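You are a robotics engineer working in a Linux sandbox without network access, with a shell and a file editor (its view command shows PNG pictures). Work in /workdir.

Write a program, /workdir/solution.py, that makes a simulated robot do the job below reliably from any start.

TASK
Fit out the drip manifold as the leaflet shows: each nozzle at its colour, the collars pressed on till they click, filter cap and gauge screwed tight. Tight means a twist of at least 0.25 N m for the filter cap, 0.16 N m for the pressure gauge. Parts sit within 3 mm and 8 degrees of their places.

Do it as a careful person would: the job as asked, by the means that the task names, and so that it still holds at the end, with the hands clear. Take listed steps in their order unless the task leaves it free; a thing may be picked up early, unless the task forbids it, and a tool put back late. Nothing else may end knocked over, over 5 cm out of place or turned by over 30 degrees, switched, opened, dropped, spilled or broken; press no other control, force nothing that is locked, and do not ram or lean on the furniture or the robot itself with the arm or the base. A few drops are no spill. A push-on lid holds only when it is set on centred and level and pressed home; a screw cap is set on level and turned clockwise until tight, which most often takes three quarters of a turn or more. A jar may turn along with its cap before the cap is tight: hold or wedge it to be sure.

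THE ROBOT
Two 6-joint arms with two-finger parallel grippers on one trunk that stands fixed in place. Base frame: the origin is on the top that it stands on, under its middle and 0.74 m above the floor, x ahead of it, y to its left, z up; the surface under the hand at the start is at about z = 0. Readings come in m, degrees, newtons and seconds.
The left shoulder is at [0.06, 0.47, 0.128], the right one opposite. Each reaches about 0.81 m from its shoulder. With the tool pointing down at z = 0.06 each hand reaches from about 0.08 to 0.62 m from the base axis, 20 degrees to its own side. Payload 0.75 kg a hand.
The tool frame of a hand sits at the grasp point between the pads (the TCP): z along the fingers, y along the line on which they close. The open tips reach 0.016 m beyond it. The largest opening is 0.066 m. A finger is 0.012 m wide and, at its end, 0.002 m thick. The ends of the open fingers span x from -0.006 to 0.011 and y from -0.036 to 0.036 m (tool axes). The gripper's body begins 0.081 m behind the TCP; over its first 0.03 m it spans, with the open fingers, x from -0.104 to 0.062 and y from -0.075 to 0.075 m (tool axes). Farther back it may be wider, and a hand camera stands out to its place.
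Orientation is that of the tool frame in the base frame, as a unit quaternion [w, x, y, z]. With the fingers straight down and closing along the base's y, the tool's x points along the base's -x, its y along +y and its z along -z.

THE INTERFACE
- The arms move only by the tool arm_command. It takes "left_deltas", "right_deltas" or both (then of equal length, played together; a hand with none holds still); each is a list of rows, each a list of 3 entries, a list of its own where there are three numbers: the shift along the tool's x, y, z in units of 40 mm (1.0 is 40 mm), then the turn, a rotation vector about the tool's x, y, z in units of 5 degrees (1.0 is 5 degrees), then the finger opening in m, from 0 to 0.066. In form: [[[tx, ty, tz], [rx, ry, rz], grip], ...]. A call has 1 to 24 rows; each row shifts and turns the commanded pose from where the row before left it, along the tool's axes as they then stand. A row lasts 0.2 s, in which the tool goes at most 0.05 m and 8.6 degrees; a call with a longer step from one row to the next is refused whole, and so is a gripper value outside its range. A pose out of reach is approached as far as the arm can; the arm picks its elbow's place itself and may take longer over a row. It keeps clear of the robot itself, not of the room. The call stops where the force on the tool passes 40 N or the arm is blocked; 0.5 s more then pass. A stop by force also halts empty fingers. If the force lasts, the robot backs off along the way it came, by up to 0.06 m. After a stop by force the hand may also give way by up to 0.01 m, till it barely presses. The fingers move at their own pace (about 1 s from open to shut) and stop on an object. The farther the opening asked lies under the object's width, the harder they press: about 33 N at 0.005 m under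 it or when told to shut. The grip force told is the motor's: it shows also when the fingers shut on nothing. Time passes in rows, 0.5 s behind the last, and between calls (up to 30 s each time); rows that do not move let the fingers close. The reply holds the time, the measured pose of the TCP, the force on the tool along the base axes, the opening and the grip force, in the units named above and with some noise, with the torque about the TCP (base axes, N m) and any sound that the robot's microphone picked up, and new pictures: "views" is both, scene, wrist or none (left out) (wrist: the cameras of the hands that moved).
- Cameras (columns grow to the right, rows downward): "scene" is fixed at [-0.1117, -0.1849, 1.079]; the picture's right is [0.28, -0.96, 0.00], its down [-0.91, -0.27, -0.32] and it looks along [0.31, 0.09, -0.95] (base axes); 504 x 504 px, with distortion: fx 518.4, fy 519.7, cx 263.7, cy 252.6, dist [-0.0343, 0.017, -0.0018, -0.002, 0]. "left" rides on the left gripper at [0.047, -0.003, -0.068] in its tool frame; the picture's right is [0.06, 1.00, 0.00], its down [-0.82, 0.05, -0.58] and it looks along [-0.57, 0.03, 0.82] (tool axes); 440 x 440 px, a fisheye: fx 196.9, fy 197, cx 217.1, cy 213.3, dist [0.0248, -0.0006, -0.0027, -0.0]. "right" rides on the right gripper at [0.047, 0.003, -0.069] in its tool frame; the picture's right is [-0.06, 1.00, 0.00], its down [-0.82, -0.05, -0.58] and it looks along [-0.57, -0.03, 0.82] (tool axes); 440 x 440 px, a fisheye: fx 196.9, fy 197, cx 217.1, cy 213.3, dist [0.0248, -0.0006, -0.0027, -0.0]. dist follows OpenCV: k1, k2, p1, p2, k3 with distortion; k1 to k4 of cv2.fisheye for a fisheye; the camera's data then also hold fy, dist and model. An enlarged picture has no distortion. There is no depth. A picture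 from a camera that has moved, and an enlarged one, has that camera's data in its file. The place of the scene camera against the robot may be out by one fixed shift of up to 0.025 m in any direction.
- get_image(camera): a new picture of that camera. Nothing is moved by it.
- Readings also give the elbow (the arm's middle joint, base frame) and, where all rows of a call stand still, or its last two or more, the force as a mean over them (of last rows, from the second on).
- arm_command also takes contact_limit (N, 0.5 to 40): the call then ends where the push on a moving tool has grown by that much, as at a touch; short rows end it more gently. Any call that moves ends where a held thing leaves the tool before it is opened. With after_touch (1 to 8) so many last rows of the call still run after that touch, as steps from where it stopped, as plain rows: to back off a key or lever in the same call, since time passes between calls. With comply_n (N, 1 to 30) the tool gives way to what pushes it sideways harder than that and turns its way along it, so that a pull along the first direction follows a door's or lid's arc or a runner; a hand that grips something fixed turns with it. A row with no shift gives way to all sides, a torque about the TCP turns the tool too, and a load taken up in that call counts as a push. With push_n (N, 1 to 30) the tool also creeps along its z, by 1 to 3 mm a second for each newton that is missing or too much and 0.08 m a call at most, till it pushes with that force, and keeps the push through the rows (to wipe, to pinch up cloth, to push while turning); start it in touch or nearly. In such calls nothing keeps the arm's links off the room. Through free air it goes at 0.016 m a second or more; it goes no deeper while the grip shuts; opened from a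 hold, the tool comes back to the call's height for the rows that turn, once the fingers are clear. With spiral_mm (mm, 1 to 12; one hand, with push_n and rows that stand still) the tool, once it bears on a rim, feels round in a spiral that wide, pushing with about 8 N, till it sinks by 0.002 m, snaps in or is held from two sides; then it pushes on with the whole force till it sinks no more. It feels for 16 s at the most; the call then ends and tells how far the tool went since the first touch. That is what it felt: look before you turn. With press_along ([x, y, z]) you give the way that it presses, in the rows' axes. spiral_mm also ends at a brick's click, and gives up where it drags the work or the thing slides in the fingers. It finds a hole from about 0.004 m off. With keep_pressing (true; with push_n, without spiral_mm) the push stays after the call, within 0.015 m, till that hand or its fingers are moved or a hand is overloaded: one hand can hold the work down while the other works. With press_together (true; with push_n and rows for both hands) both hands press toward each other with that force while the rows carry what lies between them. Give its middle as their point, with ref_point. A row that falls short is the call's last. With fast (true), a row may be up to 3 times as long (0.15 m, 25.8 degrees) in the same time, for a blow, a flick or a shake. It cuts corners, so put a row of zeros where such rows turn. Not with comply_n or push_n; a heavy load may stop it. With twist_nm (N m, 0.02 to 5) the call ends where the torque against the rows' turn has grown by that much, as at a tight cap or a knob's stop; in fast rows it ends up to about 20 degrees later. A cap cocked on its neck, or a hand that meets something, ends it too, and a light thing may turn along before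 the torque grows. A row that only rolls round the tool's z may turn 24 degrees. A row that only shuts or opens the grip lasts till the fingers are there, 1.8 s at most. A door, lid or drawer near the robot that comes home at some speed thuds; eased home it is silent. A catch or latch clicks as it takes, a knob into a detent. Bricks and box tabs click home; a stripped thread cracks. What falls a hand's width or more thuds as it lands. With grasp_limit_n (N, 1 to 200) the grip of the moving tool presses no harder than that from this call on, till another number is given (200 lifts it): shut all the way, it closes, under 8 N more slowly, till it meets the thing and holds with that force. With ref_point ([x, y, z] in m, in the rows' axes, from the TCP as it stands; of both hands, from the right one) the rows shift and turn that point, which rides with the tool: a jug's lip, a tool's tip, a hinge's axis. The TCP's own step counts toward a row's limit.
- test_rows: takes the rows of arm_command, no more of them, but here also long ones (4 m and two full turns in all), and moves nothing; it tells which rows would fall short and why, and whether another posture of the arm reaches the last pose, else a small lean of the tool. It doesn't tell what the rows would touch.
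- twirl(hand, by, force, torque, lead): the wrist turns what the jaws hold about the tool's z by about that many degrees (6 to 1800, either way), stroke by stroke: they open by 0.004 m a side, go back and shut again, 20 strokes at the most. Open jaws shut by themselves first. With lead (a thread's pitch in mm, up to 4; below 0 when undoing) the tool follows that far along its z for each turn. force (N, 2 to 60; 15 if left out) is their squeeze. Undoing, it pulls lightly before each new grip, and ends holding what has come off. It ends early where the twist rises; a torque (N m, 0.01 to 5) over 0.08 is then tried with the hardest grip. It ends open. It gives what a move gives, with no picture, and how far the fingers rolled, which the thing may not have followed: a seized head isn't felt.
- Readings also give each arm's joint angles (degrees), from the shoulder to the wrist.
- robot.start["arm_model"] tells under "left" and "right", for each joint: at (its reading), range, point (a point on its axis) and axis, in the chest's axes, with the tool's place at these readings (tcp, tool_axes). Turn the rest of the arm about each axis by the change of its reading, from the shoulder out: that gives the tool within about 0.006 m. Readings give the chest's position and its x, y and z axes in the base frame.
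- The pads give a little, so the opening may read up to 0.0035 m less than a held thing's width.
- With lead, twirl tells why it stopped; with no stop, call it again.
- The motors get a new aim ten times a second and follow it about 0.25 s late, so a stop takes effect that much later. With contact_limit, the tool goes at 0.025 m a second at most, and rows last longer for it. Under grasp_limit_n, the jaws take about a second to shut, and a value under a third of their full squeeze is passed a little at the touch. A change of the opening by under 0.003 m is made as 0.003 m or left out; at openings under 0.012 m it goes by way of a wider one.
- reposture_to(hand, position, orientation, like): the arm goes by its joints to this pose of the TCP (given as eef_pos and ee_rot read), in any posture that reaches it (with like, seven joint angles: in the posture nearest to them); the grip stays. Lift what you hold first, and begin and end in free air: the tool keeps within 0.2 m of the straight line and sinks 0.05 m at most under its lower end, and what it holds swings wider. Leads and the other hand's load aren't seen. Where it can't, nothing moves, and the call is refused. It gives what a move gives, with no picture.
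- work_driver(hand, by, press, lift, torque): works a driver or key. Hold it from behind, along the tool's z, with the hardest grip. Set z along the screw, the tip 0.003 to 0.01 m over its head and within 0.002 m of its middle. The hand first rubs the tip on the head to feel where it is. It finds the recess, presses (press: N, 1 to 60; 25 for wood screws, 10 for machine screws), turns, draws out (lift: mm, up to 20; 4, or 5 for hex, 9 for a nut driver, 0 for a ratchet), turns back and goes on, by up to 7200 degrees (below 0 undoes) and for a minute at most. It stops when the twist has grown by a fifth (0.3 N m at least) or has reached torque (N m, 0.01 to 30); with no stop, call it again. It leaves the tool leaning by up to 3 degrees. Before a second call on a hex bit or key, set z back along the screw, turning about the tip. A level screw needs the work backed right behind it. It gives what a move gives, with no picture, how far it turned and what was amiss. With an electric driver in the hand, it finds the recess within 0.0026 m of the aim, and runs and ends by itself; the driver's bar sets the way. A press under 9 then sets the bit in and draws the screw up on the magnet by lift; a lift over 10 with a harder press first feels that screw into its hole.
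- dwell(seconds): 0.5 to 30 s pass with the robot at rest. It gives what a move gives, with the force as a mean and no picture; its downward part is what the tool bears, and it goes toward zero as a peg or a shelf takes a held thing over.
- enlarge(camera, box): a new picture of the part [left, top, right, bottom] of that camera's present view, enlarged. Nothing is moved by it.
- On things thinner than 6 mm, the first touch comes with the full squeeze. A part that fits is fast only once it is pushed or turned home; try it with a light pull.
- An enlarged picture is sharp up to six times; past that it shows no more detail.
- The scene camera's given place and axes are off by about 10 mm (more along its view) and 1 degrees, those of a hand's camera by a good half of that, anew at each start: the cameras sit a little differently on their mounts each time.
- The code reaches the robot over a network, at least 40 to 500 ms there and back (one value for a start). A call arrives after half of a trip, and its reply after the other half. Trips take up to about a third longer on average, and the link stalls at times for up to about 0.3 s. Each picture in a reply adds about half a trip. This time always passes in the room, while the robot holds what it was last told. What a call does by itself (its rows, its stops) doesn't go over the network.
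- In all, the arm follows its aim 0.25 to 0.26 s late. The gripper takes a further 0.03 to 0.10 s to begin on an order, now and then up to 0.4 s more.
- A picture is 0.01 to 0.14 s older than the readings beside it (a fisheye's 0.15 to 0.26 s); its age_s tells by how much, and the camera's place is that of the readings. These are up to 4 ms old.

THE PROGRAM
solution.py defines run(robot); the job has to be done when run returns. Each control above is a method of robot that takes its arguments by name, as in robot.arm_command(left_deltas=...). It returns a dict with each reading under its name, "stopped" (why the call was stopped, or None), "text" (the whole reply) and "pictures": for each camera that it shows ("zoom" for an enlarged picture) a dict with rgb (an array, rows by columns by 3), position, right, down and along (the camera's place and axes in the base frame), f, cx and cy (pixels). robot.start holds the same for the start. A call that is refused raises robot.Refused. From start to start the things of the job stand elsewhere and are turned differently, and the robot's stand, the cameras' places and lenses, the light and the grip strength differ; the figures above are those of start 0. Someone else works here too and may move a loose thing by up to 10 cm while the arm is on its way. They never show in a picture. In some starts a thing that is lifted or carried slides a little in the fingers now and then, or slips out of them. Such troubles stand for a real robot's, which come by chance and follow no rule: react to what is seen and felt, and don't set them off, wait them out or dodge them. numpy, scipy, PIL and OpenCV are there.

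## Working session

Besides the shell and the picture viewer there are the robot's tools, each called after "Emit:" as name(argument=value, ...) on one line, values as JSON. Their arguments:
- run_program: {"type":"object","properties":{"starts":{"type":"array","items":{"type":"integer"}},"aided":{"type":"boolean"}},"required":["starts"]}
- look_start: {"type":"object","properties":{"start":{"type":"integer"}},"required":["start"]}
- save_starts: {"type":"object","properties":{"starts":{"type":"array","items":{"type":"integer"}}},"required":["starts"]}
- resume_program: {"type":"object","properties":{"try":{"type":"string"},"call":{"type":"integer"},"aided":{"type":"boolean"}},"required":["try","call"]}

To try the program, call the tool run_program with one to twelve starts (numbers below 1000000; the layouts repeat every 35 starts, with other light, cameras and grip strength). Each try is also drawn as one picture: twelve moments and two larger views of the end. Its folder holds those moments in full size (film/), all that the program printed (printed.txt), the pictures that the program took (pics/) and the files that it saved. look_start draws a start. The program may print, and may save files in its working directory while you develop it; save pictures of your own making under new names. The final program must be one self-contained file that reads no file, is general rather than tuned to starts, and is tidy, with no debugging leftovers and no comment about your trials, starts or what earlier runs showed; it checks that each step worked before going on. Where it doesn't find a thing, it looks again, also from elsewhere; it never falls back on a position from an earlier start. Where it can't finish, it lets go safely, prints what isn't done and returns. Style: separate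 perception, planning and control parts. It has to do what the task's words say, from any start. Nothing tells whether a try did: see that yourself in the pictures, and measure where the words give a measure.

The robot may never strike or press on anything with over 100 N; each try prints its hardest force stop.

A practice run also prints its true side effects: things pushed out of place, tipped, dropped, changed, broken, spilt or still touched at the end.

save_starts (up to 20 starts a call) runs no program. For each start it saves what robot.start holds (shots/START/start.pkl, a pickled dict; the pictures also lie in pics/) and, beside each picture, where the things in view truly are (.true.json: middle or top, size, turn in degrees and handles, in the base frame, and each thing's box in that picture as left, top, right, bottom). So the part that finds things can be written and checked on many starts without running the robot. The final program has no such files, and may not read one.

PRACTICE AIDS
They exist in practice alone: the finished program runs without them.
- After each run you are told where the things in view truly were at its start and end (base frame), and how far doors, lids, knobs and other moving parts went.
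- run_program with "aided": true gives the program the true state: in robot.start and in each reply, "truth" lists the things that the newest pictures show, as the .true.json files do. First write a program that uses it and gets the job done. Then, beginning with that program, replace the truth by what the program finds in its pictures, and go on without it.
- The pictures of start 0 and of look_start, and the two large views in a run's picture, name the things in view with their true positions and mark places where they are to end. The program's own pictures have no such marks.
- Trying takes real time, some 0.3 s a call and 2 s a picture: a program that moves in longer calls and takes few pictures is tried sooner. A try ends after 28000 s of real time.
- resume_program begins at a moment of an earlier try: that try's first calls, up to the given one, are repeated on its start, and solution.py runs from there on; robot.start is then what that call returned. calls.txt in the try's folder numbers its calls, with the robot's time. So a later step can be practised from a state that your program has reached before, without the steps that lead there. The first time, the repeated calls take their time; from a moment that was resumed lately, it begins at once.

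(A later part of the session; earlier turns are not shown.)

```bash
cd /workdir && cat src/i_steps.py && cat src/dev.py src/x_s.py
```

```text
# ----------------------------------------------------------------------------
# The job
# ----------------------------------------------------------------------------

PATIENCE = 12                   # tries in a row
ROLL_END = 150 * DEG
WRIST_FRICTION = 0.08           # the part of the torque reading, in N m, that may never arrive at the fingers


class Fitter:
    """Takes the parts one by one to their seats, and deals with what goes wrong on the way."""

    def __init__(self, cell, steps):
        self.cell, self.steps = cell, steps
        self.arm = self.thing = self.held = None        # the hand that holds a part, that part, its pose in the tool
        self.lost_near = None                           # where a part has gone missing
        self.shunned = []                               # tool poses at which something has failed

    def next_seats(self):
        """The empty seats of the first step that is not done."""
        empty = ([seat for seat in step if seat.thing is None] for step in self.steps)
        return next(filter(None, empty), [])

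    def work(self):
        """Goes on till all is done, or till many tries in a row have brought the job no farther."""
        farthest, patience = 0, PATIENCE
        while self.next_seats() and patience:
            try:
                self.handle_one(self.next_seats())
            except TROUBLE as setback:
                if not isinstance(setback, Setback): note(traceback.format_exc())  #DEV
                print(f"Trying again: {setback}")
                self.recover()
            patience = PATIENCE if len(self.cell.fitted) > farthest else patience - 1
            farthest = max(farthest, len(self.cell.fitted))

    def handle_one(self, seats):
        """Fits one part, or sets one down so that it can be taken in a better way."""
        cell = self.cell
        self.find_parts(seats)
        thing, seat, goal, (_, grasp, arm) = self.choose(seats)
        note("==", seat and seat.name, arm.side, thing.middle / MM, thing.tilt / DEG, "lean", angle_between(grasp.pose.axis, -UP) / DEG)  #DEV
        self.pick(arm, thing, grasp)
        if seat is None:
            self.set_down(goal)
            return
        self.put_on(seat, goal)
        cell.fitted.append(thing)
        seat.thing = thing
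        self.shunned.clear()
        print(f"Fitted: {seat.name}")

    # Choosing what to do

    def at_hand(self, seats):
        wanted = [(seat.kind, seat.colour) for seat in seats]
        return [thing for thing in self.cell.loose if (thing.kind, thing.colour) in wanted]

    def find_parts(self, seats):
        cell = self.cell
        if self.lost_near is not None:
            around = [self.lost_near * [1, 1, 0] + at(x, y).p for x, y in ((0, 0), (-70, 70), (70, -70))]
            cell.search(seats, around, thorough=True)
            self.lost_near = None
        if not self.at_hand(seats):
            cell.search(seats, cell.on_table(FIRST_SEARCH), thorough=False)
            cell.search(seats, cell.on_table(SECOND_SEARCH), thorough=True)
        if not self.at_hand(seats):
            raise Setback(f"no part was found for the {seats[0].name}")

    def in_the_way(self, arm, thing):
        """The obstacles at a part's goal. The ring is let go with one finger right beside the screen."""
        return self.cell.obstacles(arm, [thing] + (self.cell.fitted if thing.kind is RING else []))

    def plan(self, thing, goal, stands_for=None):
        """The best way, as (cost, grasp, arm), to bring a thing to a goal, or None."""
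        options, listed = [], stands_for or thing
        for arm in self.cell.arms:
            if max(level_distance(place, arm.linkage.shoulder) for place in (thing.middle, goal.poses[0].p)) < 0.72:
                move = plan_move(arm.linkage, thing, goal, self.cell.obstacles(arm, [listed]),
                                 self.in_the_way(arm, listed), arm.joints, self.shunned)
                options.append(move and (move[0] + 0.4 * (arm is not self.cell.active), move[1], arm))
        return cheapest(options)

    def choose(self, seats):
        """A thing, its seat (None if it is only to be set down), its goal, and the way there."""
        bench = self.cell.bench
        things = sorted(self.at_hand(seats), key=lambda thing: (thing.tilt > 20 * DEG, -thing.middle[1]))
        pairs = [(thing, [seat for seat in seats if seat.colour == thing.colour][:2]) for thing in things]
        for thing, fitting in pairs:
            for seat in fitting:
                way = self.plan(thing, seat_goal(seat, bench))
                if way:
                    return thing, seat, seat_goal(seat, bench), way
        for thing, fitting in pairs:
            for goal in self.stopovers(thing, fitting[0]):
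                way = self.plan(thing, goal)
                if way:
                    return thing, None, goal, way
        raise Setback(f"no way was found to take a {things[0].kind.name} to its seat")

    def stopovers(self, thing, seat):
        """Goals on the table from which a part can be taken to its seat, or a screwed one at least be stood upright."""
        kind, bench = thing.kind, self.cell.bench
        spots_nearby = self.cell.free_spots(0.5 * (thing.middle + bench(at(-200, seat.y).p)))
        for rest, spot in product(kind.stopovers, spots_nearby):
            tilt, height = rest
            onward = table_goal(kind, spot, kind.rests[0]) if tilt and kind in SCREWED else seat_goal(seat, bench)
            headings = [heading for heading in (YAWS[::3] if tilt else YAWS[:1])
                        if self.plan(Thing(kind, kind.resting(spot + height * UP, tilt, heading)), onward, thing)]
            if headings:
                yield table_goal(kind, spot, rest, headings if tilt else YAWS)

    # Taking and carrying

    def pick(self, arm, thing, grasp):
        cell, kind = self.cell, thing.kind
        cell.travel(arm, level_frame(thing.pose) @ grasp.pose @ Pose(-(grasp.back + 0.015) * UP), opening=grasp.opening)
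        self.look_again(arm, thing)
        frame = level_frame(thing.pose)
        tool = frame @ grasp.pose
        self.shunned.append(tool)
        near = tool @ Pose(-grasp.back * UP)
        arm.go(near)
        arm.centre(near, tolerance=0.8 * MM)
        arm.go(tool @ at(z=-4), 0.008)
        arm.settle(tool, 1.5 * MM)
        note("pick miss", arm.miss(tool) / MM, (arm.joints / DEG).round())  #DEV
        if np.linalg.norm(arm.miss(tool)) > 4 * MM:
            arm.go(near, 0.008)
            raise Setback(f"the fingers do not get round the {kind.name}")
        held = aligned(arm.tool.inv @ frame, [0, 1, 0])
        arm.set_fingers(0, kind.squeeze)
        note("gap", arm.gap / MM, arm.reading("gripper_force"))  #DEV
        if not arm.grips(kind):
            arm.set_fingers(grasp.opening)
            arm.go(near, 0.008)
            raise Setback(f"the fingers did not get hold of the {kind.name}")
        cell.loose.remove(thing)
        self.arm, self.thing, self.held = arm, thing, held.shifted([0, kind.aside - held(kind.grips[0] * UP)[1], 0])
        self.shunned.pop()
        arm.go(arm.tool.shifted(0.03 * UP), 0.008)

    def look_again(self, arm, thing):
        """Finds a part anew from close by; it may have been moved since it was seen."""
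        cell, point = self.cell, thing.middle
        view = arm.look_at(point, thing.kind.size + 0.018)
        seen = recognise(view, thing.kind, thing.colour, view.pose.p, point, cell.floors(point),
                         cell.blockers(point, thing), thing.pose)
        if seen is None:
            cell.loose.remove(thing)
            self.shunned.append(arm.tool)
            self.lost_near = point
            raise Setback(f"a {thing.kind.name} is no longer where it was")
        before, thing.pose = thing.pose, seen.pose
        turned = np.linalg.norm(level_frame(before).step_to(level_frame(seen.pose))[3:])
        if level_distance(point, thing.middle) > 0.008 or turned > 12 * DEG:
            raise Setback(f"a {thing.kind.name} lies otherwise than it seemed to")

    def hover(self, goal):
        """Carries the held part over a goal and sees how it sits in the fingers. Returns its place and the picture."""
        cell, arm, kind = self.cell, self.arm, self.thing.kind
        for _ in range(4):
            self.check_hold()
            placing = plan_placing(arm.linkage, kind, self.held, goal, self.in_the_way(arm, self.thing), arm.joints,
                                   self.shunned)
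            if placing is None:
                raise Setback(f"the {kind.name} cannot be put there as it is held")
            place = placing[1]
            cell.travel(arm, (place @ self.held.inv).shifted(goal.rise * UP), load=load_balls(kind, self.held))
            view = arm.look_at([arm.tool(self.held(kind.middle)), place.p + goal.rise * UP - 0.025 * UP],
                               max(kind.size + 0.006, 0.036))
            self.check_hold()
            before, seen = self.held, find_held(view, kind, self.held)
            if seen is None:
                self.shunned.append(place @ self.held.inv)
                continue
            self.held = seen
            if np.linalg.norm(seen.p - before.p) < 0.006 and angle_between(seen.axis, before.axis) < 8 * DEG:
                return place, view
        raise Setback(f"it is not clear how the {kind.name} sits in the fingers")

    def check_hold(self):
        if not self.arm.holding:
            raise Setback(f"the {self.thing.kind.name} has left the fingers")

    def let_go(self, rise):
        """Opens the fingers a little and draws the hand up. Returns the arm."""
        arm, kind = self.arm, self.thing.kind
        self.thing.pose = arm.tool @ self.held
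        self.arm = self.thing = self.held = None
        arm.set_fingers(kind.width + (0.0034 if kind is RING else 0.008))
        arm.go(arm.tool.shifted(rise * UP), 0.01)
        return arm

    def set_down(self, goal):
        place, _ = self.hover(goal)
        self.arm.sink(place @ self.held.inv, [place.p[2] + 0.004], self.held.p)
        self.check_hold()
        self.cell.loose.append(self.thing)
        self.let_go(0.04)

    # Fitting

    def put_on(self, seat, goal):
        """Lowers the held part on its seat, makes it fast in the way of its kind, and sees that it sits there."""
        cell, arm, thing, kind = self.cell, self.arm, self.thing, seat.kind
        for _ in range(3):
            place, view = self.hover(goal)
            if seat.twist and (np.hypot(*self.held.p[:2]) > 3.5 * MM or angle_between(self.held.axis, -UP) > 5 * DEG):
                raise Setback(f"the {kind.name} is held askew")
            carried = [(kind.shape, view.tool @ self.held)]
            if kind is COLLAR:
                self.check_nozzle(seat, view, carried)
            bench = find_bench(view, cell.bench, shapes(cell.fitted) + carried)
            target = place.shifted(bench.p - cell.bench.p) @ self.held.inv
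            clicks = cell.link.clicks
            if kind is CAP:
                height, shift = arm.probe(target, seat.gates, self.held.p)
                bench = bench.shifted(shift)
            else:
                height = arm.sink(target, seat.gates, self.held.p)
            self.check_hold()
            # A collar that is round its nozzle is not drawn up again, as it may take the nozzle along.
            if height < (0.014 if kind is COLLAR else SEATED) and (not seat.twist or self.screw(seat, bench)):
                break
            self.shunned.append(target)
            arm.go(arm.tool.shifted((goal.rise - height) * UP), 0.008)
        else:
            raise Setback(f"the {seat.name} does not go on")
        if kind is COLLAR and height < SEATED:
            self.press_till_click(arm, self.held.p, clicks, (16, 26))
        self.let_go(goal.rise)
        self.finish(arm, thing, seat, bench, clicks)

    def check_nozzle(self, seat, view, carried):
        """Makes sure that the nozzle under a collar's seat is still there; if not, its seat counts as empty again."""
        cell = self.cell
        below = next(other for step in self.steps for other in step if other.kind is NOZZLE and other.y == seat.y)
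        if is_gone(view, below.thing, [(MANIFOLD, cell.bench)] + shapes(cell.fitted, below.thing) + carried):
            cell.fitted.remove(below.thing)
            self.lost_near, below.thing = below.thing.middle, None
            raise Setback(f"the {below.name} is gone")

    def finish(self, arm, thing, seat, bench, clicks):
        """Looks at a part that was let go on its seat, and pushes a ring or a collar home where it is not yet."""
        cell, kind, home = self.cell, seat.kind, seat.pose(bench, seat.home)
        for _ in range(6):
            pose = self.inspect(arm, seat, bench)
            if pose is None:
                break
            thing.pose = pose
            sits = (level_distance(pose.p, home.p) < 4.5 * MM and pose.p[2] < home.p[2] + 2.8 * MM
                    and thing.tilt < 6 * DEG)
            if sits and (kind is not COLLAR or cell.link.clicks > clicks):
                thing.pose = seat.pose(cell.bench, seat.home)
                return
            if kind is RING:
                self.push_ring(arm, thing, seat, bench)
            elif kind is COLLAR:
                self.push_collar(arm, thing, seat, bench, clicks)
            else:
                break
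        if pose is None:
            self.lost_near = home.p
        else:
            cell.loose.append(thing)
        raise Setback(f"the {seat.name} does not sit as it should")

    def inspect(self, arm, seat, bench):
        """The pose of the part on a seat, seen from where the hand is or from another side; None if there is none."""
        cell, point = self.cell, seat.pose(bench, seat.home)(seat.kind.middle)
        for distance in (None, 0.14, 0.17):
            if distance is None or cell.face(point, distance, [arm], [arm.tool]):
                view = arm.look_at(point, seat.kind.size + 0.016)
                pose = find_on_seat(view, seat, bench, [(MANIFOLD, bench)] + shapes(cell.fitted))
                if pose is not None:
                    return pose
        return None

    def straddle(self, arm, thing, seat, bench, opening, height):
        """Brings the fingertips over a part's high and low sides. Returns the tool's pose with them at a height."""
        body, obstacles, options = Body(arm.linkage, opening), self.cell.obstacles(arm), []
        for yaw, lean in product(YAWS, np.array([0, -12, 12]) * DEG):
            axes = tool_axes(yaw, lean)
            tool = Pose(seat.pose(bench, height + 5 * MM * abs(np.sin(lean))).p - axes @ PAD, axes)
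            cost = rate_poses(body, [tool, tool.shifted(0.05 * UP)], obstacles, arm.joints, 0.3 * MM)
            if cost is not None:
                options.append((cost + 10 * abs(lean) + 15 * abs(thing.pose.axis @ tool_axes(yaw)[:, 0]), tool))
        if not options:
            raise Setback(f"the {seat.name} cannot be reached")
        tool = cheapest(options)[1]
        self.cell.travel(arm, tool.shifted((seat.gates[0] + 0.02 - height) * UP), 0.01)
        return tool

    def push_ring(self, arm, ring, seat, bench):
        """Sweeps a cocked ring's low side in against the neck, so that its high side stands out to be pushed down."""
        tool = self.straddle(arm, ring, seat, bench, OPEN, seat.home)
        above = arm.tool
        arm.set_fingers(OPEN)
        arm.go(tool, 0.008)
        for height, opening in ((-1 * MM, 0.0545), (2 * MM, 0.051)):
            arm.settle(tool.shifted(height * UP), 1 * MM)
            arm.set_fingers(opening, 8)
            note("swept", arm.gap / MM, arm.miss(tool) / MM)  #DEV
        arm.set_fingers(0.058)
        arm.go(tool.shifted(0.03 * UP), 0.008)
        arm.set_fingers(0.046)
        arm.sink(tool.shifted(RING.height * UP), [(NECK_TOP + 5) * MM])
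        arm.press(5, PAD)
        arm.go(above, 0.01)
        arm.set_fingers(OPEN)

    def push_collar(self, arm, collar, seat, bench, clicks):
        """Pushes a collar home with a fingertip on either side of its nozzle."""
        tool = self.straddle(arm, collar, seat, bench, 0.018, seat.landing + COLLAR.height)
        above = arm.tool
        arm.set_fingers(0.018)
        arm.sink(tool, seat.gates[:1])
        self.press_till_click(arm, PAD, clicks, (18, 28, 36))
        arm.go(above, 0.01)
        arm.set_fingers(OPEN)

    def press_till_click(self, arm, point, clicks, forces):
        for force in forces:
            if self.cell.link.clicks == clicks:
                arm.press(force, point)

    def screw(self, seat, bench):
        """Turns the held part on, stroke by stroke, and then slowly till the wrist feels that it is tight.

        Returns False, still holding the part, where the first stroke shows that it has not found its thread.
        """
        arm, kind = self.arm, seat.kind
        centre, grip = seat.pose(bench, 0).p, arm.tool.p[2] - seat.landing

        def regrip(foot, squeeze):
            arm.set_fingers(kind.width + 0.009)
            arm.roll(-ROLL_END - arm.roll_angle)
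            tool = Pose(centre + (foot + grip) * UP, turn_between(arm.tool.axis, -UP) @ arm.tool.R)
            arm.advance(arm.miss(tool, TIP * UP), tool, TIP * UP)
            arm.centre(tool, TIP * UP, 0.7 * MM)
            arm.set_fingers(0, squeeze)
            self.check_hold()

        arm.press(4, self.held.p)
        turned = 0.0
        for stroke in range(8):
            start = arm.roll_angle
            stopped = arm.roll(ROLL_END - start, (23 if turned < 750 * DEG else 8) * DEG,
                               twist_nm=0.6 * seat.twist + 0.03)
            turned += arm.roll_angle - start
            note("stroke", turned / DEG, arm.reading("wrist_torque"), arm.reading("wrist_force"), (arm.tool(self.held.p) - centre) / MM)  #DEV
            if stroke == 0 and level_distance(arm.tool(self.held.p), centre) > 3.2 * MM:
                return False
            regrip(max(seat.home, seat.landing - PITCH * turned / (2 * np.pi)), 200 if stopped else 12)
            if stopped and self.tighten(1.5 * seat.twist + WRIST_FRICTION):
                print(f"Tight: {kind.name}, with {abs(arm.reading('wrist_torque')[2]):.2f} N m at the wrist")
                return True
        raise Setback(f"the {kind.name} does not get tight")

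    def tighten(self, torque):
        """Turns on in small steps; returns whether the torque was reached."""
        trace = []  #DEV
        for _ in range(40):
            felt = abs(self.arm.reading("wrist_torque")[2])
            trace.append(felt)  #DEV
            if felt > torque:
                break
            self.arm.roll(np.clip((torque - felt) / 0.06, 1.5, 5) * DEG)
        note("tighten", np.array(trace))  #DEV
        return felt > torque

    # After a setback

    def recover(self):
        """Sets down what is still held, and takes the hand up."""
        arm = self.cell.active
        try:
            if self.thing is not None and self.arm.holding:
                self.put_aside()
        except Setback as setback:
            print(f"Letting go: {setback}")
        if arm is None:
            return
        if self.thing is not None:
            self.lost_near = arm.tool.p
            self.arm = self.thing = self.held = None
            self.cell.link.call("dwell", seconds=2)
        if arm.opening == 0:
            arm.set_fingers(arm.gap + 0.009)
        try:
            self.cell.lift(arm)
        except Setback as setback:
            print(f"The hand stays where it is: {setback}")

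    def put_aside(self):
        arm, kind = self.arm, self.thing.kind
        over_pipe = abs(self.cell.bench.inv(arm.tool.p)[0]) < 0.01
        if kind in SCREWED and over_pipe and arm.tool(self.held.p)[2] < NECK_TOP * MM:
            raise Setback(f"the {kind.name} is on its thread")
        self.cell.lift(arm)
        rests, drops = kind.stopovers + kind.rests[:1], (0, 4 * MM, 9 * MM)
        for rest, drop, spot in product(rests, drops, self.cell.free_spots(arm.tool.p)):
            goal = table_goal(kind, spot, rest, drop=drop)
            if plan_placing(arm.linkage, kind, self.held, goal, self.in_the_way(arm, self.thing), arm.joints):
                return self.set_down(goal)
        raise Setback(f"there is no place to set the {kind.name} down")


def run(robot):
    cell = Cell(robot)
    steps = None
    try:
        steps = leaflet_steps(cell.calibrate())
        cell.search(sum(steps, []), cell.on_table(FIRST_SEARCH), thorough=False)
        survey_note(cell, steps)  #DEV
        Fitter(cell, steps).work()
    except TROUBLE as setback:
        if not isinstance(setback, Setback): note(traceback.format_exc())  #DEV
        print(f"Giving up: {setback}")
    try:
        if cell.active is not None:
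            cell.park(cell.active)
    except Setback as setback:
        print(f"The arm could not be parked: {setback}")
    undone = ["all parts"] if steps is None else [seat.name for seat in sum(steps, []) if seat.thing is None]
    print("Not done: " + ", ".join(undone) if undone else "The manifold is fitted out.")


# ---------------- development only ----------------
import pickle, time, traceback
np.set_printoptions(precision=2,suppress=True,linewidth=250)
TRACE=[]; RB=[None]
def note(*a):
    rb=RB[0]; f=lambda x: f'{x:.2f}' if isinstance(x,(float,np.floating)) else str([round(float(y),2) for y in x]) if isinstance(x,list) and x and isinstance(x[0],float) else str(x)
    line=(f'[{len(rb.log)-1}] ' if rb else '')+' '.join(f(x) for x in a); TRACE.append(line)
    if rb is None: _print(line)
_print=print
def print(*a,**k):
    if RB[0] is None: return _print(*a,**k)
    note('>>',*a)
    if not str(a[0]).startswith(('Fitted','Tight')): _print(f'[{len(RB[0].log)-1}]',str(a[0])[:130])
def snapshot(cell):
    P=lambda p:p and (p.p,p.R); T=lambda L:[(KINDS.index(t.kind),P(t.pose),t.colour) for t in L]
    return dict(bench=P(cell.bench),leaflet=P(cell.leaflet),block=P(cell.block),loose=T(cell.loose),fitted=T(cell.fitted),active=cell.active and cell.active.side,
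                arms={a.side:(a.offsets,P(a.mount),P(a.told_mount),a.linkage.shoulder) for a in cell.arms},aims={a.side:(a.aim,a.opening) for a in cell.arms})
def survey_note(cell,steps):
    note('survey',len(cell.loose),'missing',[(k.name,c) for k,c in cell.missing(sum(steps,[]))],''.join(s.colour[0] for s in steps[4]),'block',cell.block is not None,'leaflet',cell.leaflet is not None)
    if RB[0]: RB[0].extra['colours']=[s.colour for s in steps[4]]
class Log:
    def __init__(s,robot): s.r=robot; s.log=[]; s.start=robot.start; s.Refused=robot.Refused; s.extra={'states':{}}; s.add('start',{},robot.start)
    def add(s,n,k,r):
        d={a:b for a,b in r.items() if a!='pictures'}
        d['pictures']={c:{a:b for a,b in p.items() if a!='rgb'} for c,p in (r.get('pictures') or {}).items()}
        s.log.append((n,k,d))
    def __getattr__(s,n):
        def f(**k):
            r=getattr(s.r,n)(**k); s.add(n,k,r); return r
        return f
CELL=[None]; _init=Cell.__init__; _one=Fitter.handle_one; _run=run
def _cell_init(s,robot): _init(s,robot); CELL[0]=s
def _handle(s,seats):
    if RB[0]: RB[0].extra['states'][len(RB[0].log)-1]=snapshot(s.cell)
    return _one(s,seats)
Cell.__init__=_cell_init; Fitter.handle_one=_handle
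def logged(robot,body):
    rb=RB[0]=Log(robot); t=time.process_time()
    try: body(rb)
    except Exception: note(traceback.format_exc()); _print(traceback.format_exc()[-500:])
    finally:
        if CELL[0] is not None and CELL[0].bench is not None: rb.extra.update(snapshot(CELL[0]))
        note('cpu',time.process_time()-t)
        pickle.dump(rb.log,open('log.pkl','wb')); pickle.dump(rb.extra,open('extra.pkl','wb')); open('trace.txt','w').write('\n'.join(TRACE)+'\n')
def run(robot): logged(robot,_run)
def restore(rb,run,call):
    """cell and steps as they were at the start of a handle_one of an earlier run"""
    d='/workdir/runs/'+run; L=pickle.load(open(d+'/log.pkl','rb')); E=pickle.load(open(d+'/extra.pkl','rb')); X=E['states'][call]; Q=lambda p:p and Pose(*p)
    pics={h:dict(L[0][2]['pictures'][h],rgb=np.zeros((440,440,3),np.uint8)) for h in('left','right')}
    rb.start={**L[0][2],**rb.start,'pictures':pics}; rb.log=[]; rb.add('start',{},rb.start); rb.extra['colours']=E['colours']
    c=Cell(rb); c.bench,c.leaflet,c.block=Q(X['bench']),Q(X['leaflet']),Q(X['block'])
    c.link.call('dwell',seconds=0.5)
    c.loose,c.fitted=([Thing(KINDS[k],Q(p),col) for k,p,col in X[n]] for n in('loose','fitted'))
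    for a in c.arms:
        o,m,t,a.linkage.shoulder=X['arms'][a.side]; a.offsets,a.mount,a.told_mount=o,Q(m),Q(t); a.aim,a.opening=X['aims'][a.side]
        if a.side==X['active']: c.active=a
    steps=leaflet_steps(E['colours'])
    for s in sum(steps,[]): s.thing=next((t for t in c.fitted if t.kind is s.kind and abs(c.bench.inv(t.pose.p)[1]-s.y*MM)<.01),None)
    return c,steps
def body(rb):
    """the real first search, then every first-search view and half of the second ones with enlargements of all true things"""
    global recognise
    X=rb.extra; X['tries']=[]; X['wides']=[]; X['true']=[]; real=recognise
    def spy(view,kind,colour,eye,point,floors,blockers,last=None):
        th=real(view,kind,colour,eye,point,floors,blockers,last)
        X['tries'].append((len(rb.log)-1,KINDS.index(kind),colour,eye,point,th and (th.pose.p,th.pose.R))); return th
    recognise=spy
    c=Cell(rb); cols=c.calibrate(); steps=leaflet_steps(cols); seats=sum(steps,[]); KN={k.name:k for k in KINDS}
    def things():
        T={}
        for n,k,d in rb.log:
            for t in d.get('truth') or []:
                if t.get('centre') and (t['name'] in KN or t['name'].endswith('nozzle')): T[(t['name'],tuple(t['centre']))]=t
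        return list(T.values())
    for thorough,places in ((False,FIRST_SEARCH),(True,SECOND_SEARCH[::2])):
        for point in c.on_table(places):
            arm=c.face(point,.25 if thorough else .31)
            if arm is None: continue
            X['wides'].append((len(rb.log),point,thorough))
            c.scan(arm,seats,point,thorough)
            for t in things():
                kind=KN.get(t['name'],NOZZLE); p=np.array(t['centre'])+[-.000,-.002,0]
                if level_distance(p,point)<(.2 if kind in(NOZZLE,COLLAR) else .25) and (len(X['true'])+len(rb.log))%(2 if kind in(NOZZLE,COLLAR) else 1)==0:
                    arm.look_at(p,kind.size+.025); X['true'].append((len(rb.log)-1,t))
        if not thorough:
            survey_note(c,steps); X['first']=snapshot(c)
    X['things']=things()
    for th in c.loose:
        d=min([level_distance(th.middle,t['centre']) for t in X['things'] if KN.get(t['name'],NOZZLE) is th.kind]+[9])
        if d>.012: print('phantom',th.kind.name,(th.middle/MM).round(),round(th.tilt/DEG))
    print('missing first',len(X['first']['loose']),'end',[(k.name,col) for k,col in c.missing(seats)])
def run(robot): logged(robot,body)
```

```bash
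cd /workdir/tools && ls && cat al.py s1.py s2.py s3.py && ls ../runs
```

```text
al.py
c1.py
chk.py
close.pkl
close2.pkl
core.py
e1.py
e2.py
e3.py
e4.py
e5.py
e6.py
e7.py
k1.pkl
k1.py
kin.py
lib.py
manif.py
mont.py
obs.pkl
obs2.pkl
p1.py
pv.py
q1.py
q10.py
q2.py
q3.py
q4.py
q5.py
q6.py
q7.py
q8.py
q9.py
r1.py
r2.py
r3.py
r4.py
r5.py
r6.py
rt.py
s1.py
s2.py
s3.py
s4.py
sub.py
t1.py
t2.py
t3.py
t4.py
t5.py
t6.py
t7.py
t8.py
u1.py
u2.py
u3.py
u4.py
u5.py
u6.py
u7.py
u8.py
u9.py
wrap.py
import json,pickle,glob,sys,os,time
exec(open('/workdir/tools/core.py').read())
for _f in 'c_kin d_models e_calib e_parts f_plan f_grasp g_servo h_job i_steps dev'.split():
    if os.path.exists(f'/workdir/src/{_f}.py'): exec(compile(open(f'/workdir/src/{_f}.py').read(),f'/workdir/src/{_f}.py','exec'))
class Run:
    """views of a run, placed by its final calibration"""
    def __init__(s,run):
        s.dir=glob.glob(f'/workdir/runs/{run}')[0]; s.log=L=pickle.load(open(s.dir+'/log.pkl','rb')); s.extra=X=pickle.load(open(s.dir+'/extra.pkl','rb'))
        st=dict(L[0][2]); st['pictures']={c:load(f'{s.dir}/pics/000_{c}') for c in ('left','right') if os.path.exists(f'{s.dir}/pics/000_{c}.png')}
        for c in ('left','right'):
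            if c not in st['pictures']: st['pictures'][c]=load(f'/workdir/shots/0/pics/000_{c}')
        s.cell=Cell(type('r',(),{'start':st,'Refused':Exception})); s.bench=s.cell.bench=Pose(*X['bench']); s.arms={a.side:a for a in s.cell.arms}
        for h,(o,m,t,*sh) in X['arms'].items(): a=s.arms[h]; a.linkage.shoulder=(sh or [a.nominal.shoulder])[0]; a.offsets,a.mount,a.told_mount=o,Pose(*m),Pose(*t)
        fs=sorted((f for f in glob.glob(s.dir+'/pics/*.png') if '/000_' not in f),key=lambda f:int(os.path.basename(f).split('_')[0])); fs=fs[len(fs)-sum(len(d['pictures']) for n,k,d in L[1:]):]; s.pics=[]; last=L[0][2]; i=0; s.truth=L[0][2].get('truth')
        for j,(n,k,d) in enumerate(L[1:],1):
            if 'left_eef_pos' in d: last=d
            for c in d['pictures']:
                if i<len(fs): s.pics.append(dict(file=fs[i],hand=k.get('camera',c),read=last,call=j,truth=d.get('truth'),zoom=c=='zoom')); i+=1
    def view(s,i):
        p=s.pics[i]; v=View(load(p['file']))
        if p['hand']=='scene': return v
        a=s.arms[p['hand']]; a.link.readings=p['read']; v.told,v.joints,v.gap=v.pose,a.rough_joints(),a.gap; v.hand=p['hand']
        return a.place(v)
    def after(s,key,zoom=True): return [i for i,p in enumerate(s.pics) if p['call']>=s.extra[key] and p['zoom']==zoom and p['hand']!='scene']
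def show(v,items,scale=1,text='',gain=1.3): return overlay(v,[(S,v.pose.inv@P) for S,P in items],scale,text,gain)
def state(run,call,at_call=None):
    """cell and steps at a handle_one of a run, with the readings of at_call"""
    R=Run(run); X=R.extra['states'][call]; c=R.cell; Q=lambda p:p and Pose(*p)
    c.bench,c.leaflet,c.block=Q(X['bench']),Q(X['leaflet']),Q(X['block'])
    c.loose,c.fitted=([Thing(KINDS[k],Q(p),col) for k,p,col in X[n]] for n in('loose','fitted'))
    c.link.readings=[d for n,k,d in R.log[:(at_call or call)+1] if 'left_eef_pos' in d][-1]; c.active=R.arms.get(X['active'])
    steps=leaflet_steps(R.extra['colours'])
    for s in sum(steps,[]): s.thing=next((t for t in c.fitted if t.kind is s.kind and abs(c.bench.inv(t.pose.p)[1]-s.y*MM)<.01),None)
    return R,c,steps
# s1.py runs... : accepted tries, true/phantom, with montage of phantoms and of rejected true things
exec(open('al.py').read())
KN={k.name:k for k in KINDS}; ims=[]
for run in sys.argv[1:]:
    R=Run(run); X=R.extra; tr=open(R.dir+'/trace.txt').read().split('\n')
    for call,k,col,eye,point,pose in X['tries']:
        kind=KINDS[k]; mine=[t for t in X['things'] if KN.get(t['name'],NOZZLE) is kind and (col is None or col in t['name'])]
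        line=next(l for l in tr if l.startswith(f'[{call}] recognise'))
        i=next(i for i,p in enumerate(R.pics) if p['call']==call)
        if pose:
            th=Thing(kind,Pose(*pose),col); d=min(level_distance(th.middle,t['centre']) for t in mine)
            if d>.012 or th.tilt>.2: print(run,'PHANTOM' if d>.012 else 'tilted',line); ims.append(cv2.resize(show(R.view(i),[(kind.shape,th.pose)],1,f'{run[-2:]} {call} P'),(300,300)))
        elif min(level_distance(point,t['centre']) for t in mine)<.025: print(run,'MISSED',line); ims.append(cv2.resize(show(R.view(i),[],1,f'{run[-2:]} {call} M'),(300,300)))
save('../v/a.png',grid(ims,5))
# s2.py out runs... : features of the best fit of each kind in every enlargement
exec(open('al.py').read())
note=lambda *a:None
KN={k.name:k for k in KINDS}; rows=[]
for run in sys.argv[2:]:
    R=Run(run); X=R.extra; c=R.cell; c.block=X['block'] and Pose(*X['block']); t0=time.time()
    own={x[0]:KINDS[x[1]] for x in X['tries']}; own.update({call:KN.get(t['name'],NOZZLE) for call,t in X['true']})
    cols={x[0]:x[2] for x in X['tries']}; cols.update({call:t['name'].split()[0] if t['name'].endswith('nozzle') else None for call,t in X['true']})
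    for i,p in enumerate(R.pics):
        if p['call'] not in own: continue
        v=R.view(i); mid=np.array(v.rgb.shape[1::-1])/2
        for kind in {own[p['call']],(COLLAR,GAUGE,SCREEN)[i%3]}:
            col=cols[p['call']] if kind is NOZZLE else None; point=v.at_height(mid,kind.rests[0][1]); eye=v.pose.p
            if np.linalg.norm(point-eye)>.55: continue
            bl=[(MANIFOLD,c.bench)]*bool(abs(c.bench.inv(point)[0])<.13); slope=(point-eye)/(point[2]-eye[2])
            g=[resting_guess(kind.resting(eye+slope*(f+h-eye[2]),t,hd*DEG)) for f in c.floors(point) for t,h in kind.rests for hd in range(0,360,15 if np.sin(t)>.1 else 360)]
            try: fit=first_good_fit(v,kind,[x for x in g if x[0].axis[2]>.997],g,.018,bl)
            except TROUBLE: continue
            th=Thing(kind,fit.pose,col); mine=[t for t in X['things'] if KN.get(t['name'],NOZZLE) is kind and (col is None or col in t['name'])]
            t=min(mine,key=lambda t:level_distance(th.middle,t['centre'])); off=c.bench.p[:2]-np.array([.26 if c.bench.p[0]<.285 else .31,-.14 if c.bench.p[1]<-.115 else -.09])
            d=level_distance(th.middle[:2]-off,t['centre'][:2]); aimed=min(level_distance(v.at_height(mid,u['centre'][2])[:2]-off,u['centre'][:2]) for u in mine)
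            rows.append(dict(run=run,i=i,call=p['call'],kind=KINDS.index(kind),col=col,pose=(fit.pose.p,fit.pose.R),sup=fit.support,count=fit.count,share=colour_share(v,th,bl),d=d,dt=abs(th.tilt/DEG-t['tilt']),tilt=th.tilt/DEG,aimed=aimed))
    print(run,len(rows),round(time.time()-t0),flush=True)
pickle.dump(rows,open(sys.argv[1],'wb'))
exec(open('al.py').read())
note=lambda *a:None
rows=sum((pickle.load(open(f,'rb')) for f in sys.argv[1:]),[]); RR={}
for r in rows:
    kind=KINDS[r['kind']]
    if r['sup']<.42 and r['d']>.012 or r['count']<20: r['vis']=r['side']=0; continue
    R=RR.get(r['run']) or RR.setdefault(r['run'],Run(r['run'])); v=R.view(r['i']); P=v.pose.inv@Pose(*r['pose'])
    o=Outline(v,kind.shape,P,(),True); pts,_,keep=kind.shape.edges(P.inv.p); keep=keep.copy(); keep[keep]=~kind.shape.hides(P.inv.p,pts[keep])
    r['vis']=v.shows(v.pixels(P(pts[keep]))).mean()
    if len(o.points)<6: r['side']=0; continue
    off,clear=edge_offsets(v,o,2); ok=(np.abs(off)<.9)*np.minimum(2*clear,1); w=o.shares()
    out=o.normals*np.sign(((o.pixels-v.pixels(P(kind.middle)))*o.normals).sum(1))[:,None]
    s=[]
    for a in np.arange(12)*np.pi/6:
        m=out@[np.cos(a),np.sin(a)]>.5
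        if m.sum()>2: s.append(ok[m]@w[m]/w[m].sum())
    r['side']=min(s); r['sil']=ok@w/w.sum()
pickle.dump(rows,open('/tmp/f_all.pkl','wb'))
f=lambda r:f"{r['run'][-2:]}:{r['call']} s{r['sup']:.2f} n{r['count']} c{r['share']:.2f} v{r['vis']:.2f} sd{r['side']:.2f} t{r['tilt']:.0f}"
for k,kind in enumerate(KINDS):
    T=[r for r in rows if r['kind']==k and r['d']<.012 and r['dt']<12]; F=[r for r in rows if r['kind']==k and not(r['d']<.012 and r['dt']<12)]
    print('==',kind.name,len(T),'true',len(F),'false')
    for key in('sup','share','vis','side'): print('  ',key,np.percentile([r[key] for r in T],[0,5,10,25,50]).round(2))
    print('  weak true:',' | '.join(f(r) for r in sorted(T,key=lambda r:r['sup'])[:4]))
    print('  strong false:',' | '.join(f(r)+f" d{r['d']/MM:.0f}" for r in sorted([r for r in F if r['share']>=kind.tinted and r['count']>=30],key=lambda r:-r['sup'])[:9]))
    print('  aimed but missed:',' | '.join(f(r)+f" d{r['d']/MM:.0f} a{r['aimed']/MM:.0f}" for r in F if r['aimed']<.015)[:900])
002_start1
003_start0
004_start0
005_start0
006_start0
006_start2
006_start5
007_start2
007_start5
008_start2
009_start2
010_start2
011_start1
011_start16
012_start1
013_start2
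014_start2
015_start2
016_start2
017_start2
018_start2
019_start2
020_start2
021_start1
021_start14
021_start16
021_start7
022_start2
022_start3
023_start0
023_start1
023_start14
023_start7
024_start0
025_start0
026_start0
027_start10
027_start11
027_start13
027_start16
027_start4
027_start8
028_start13
029_start13
030_start13
031_start11
032_start12
032_start15
032_start17
032_start5
032_start6
032_start9
033_start17
034_start5
035_start5
036_start5
037_start9
038_start18
038_start19
038_start40
039_start18
040_start20
040_start21
040_start22
040_start23
041_start24
041_start25
041_start26
041_start27
041_start28
041_start29
042_start24
042_start26
042_start28
042_start29
```

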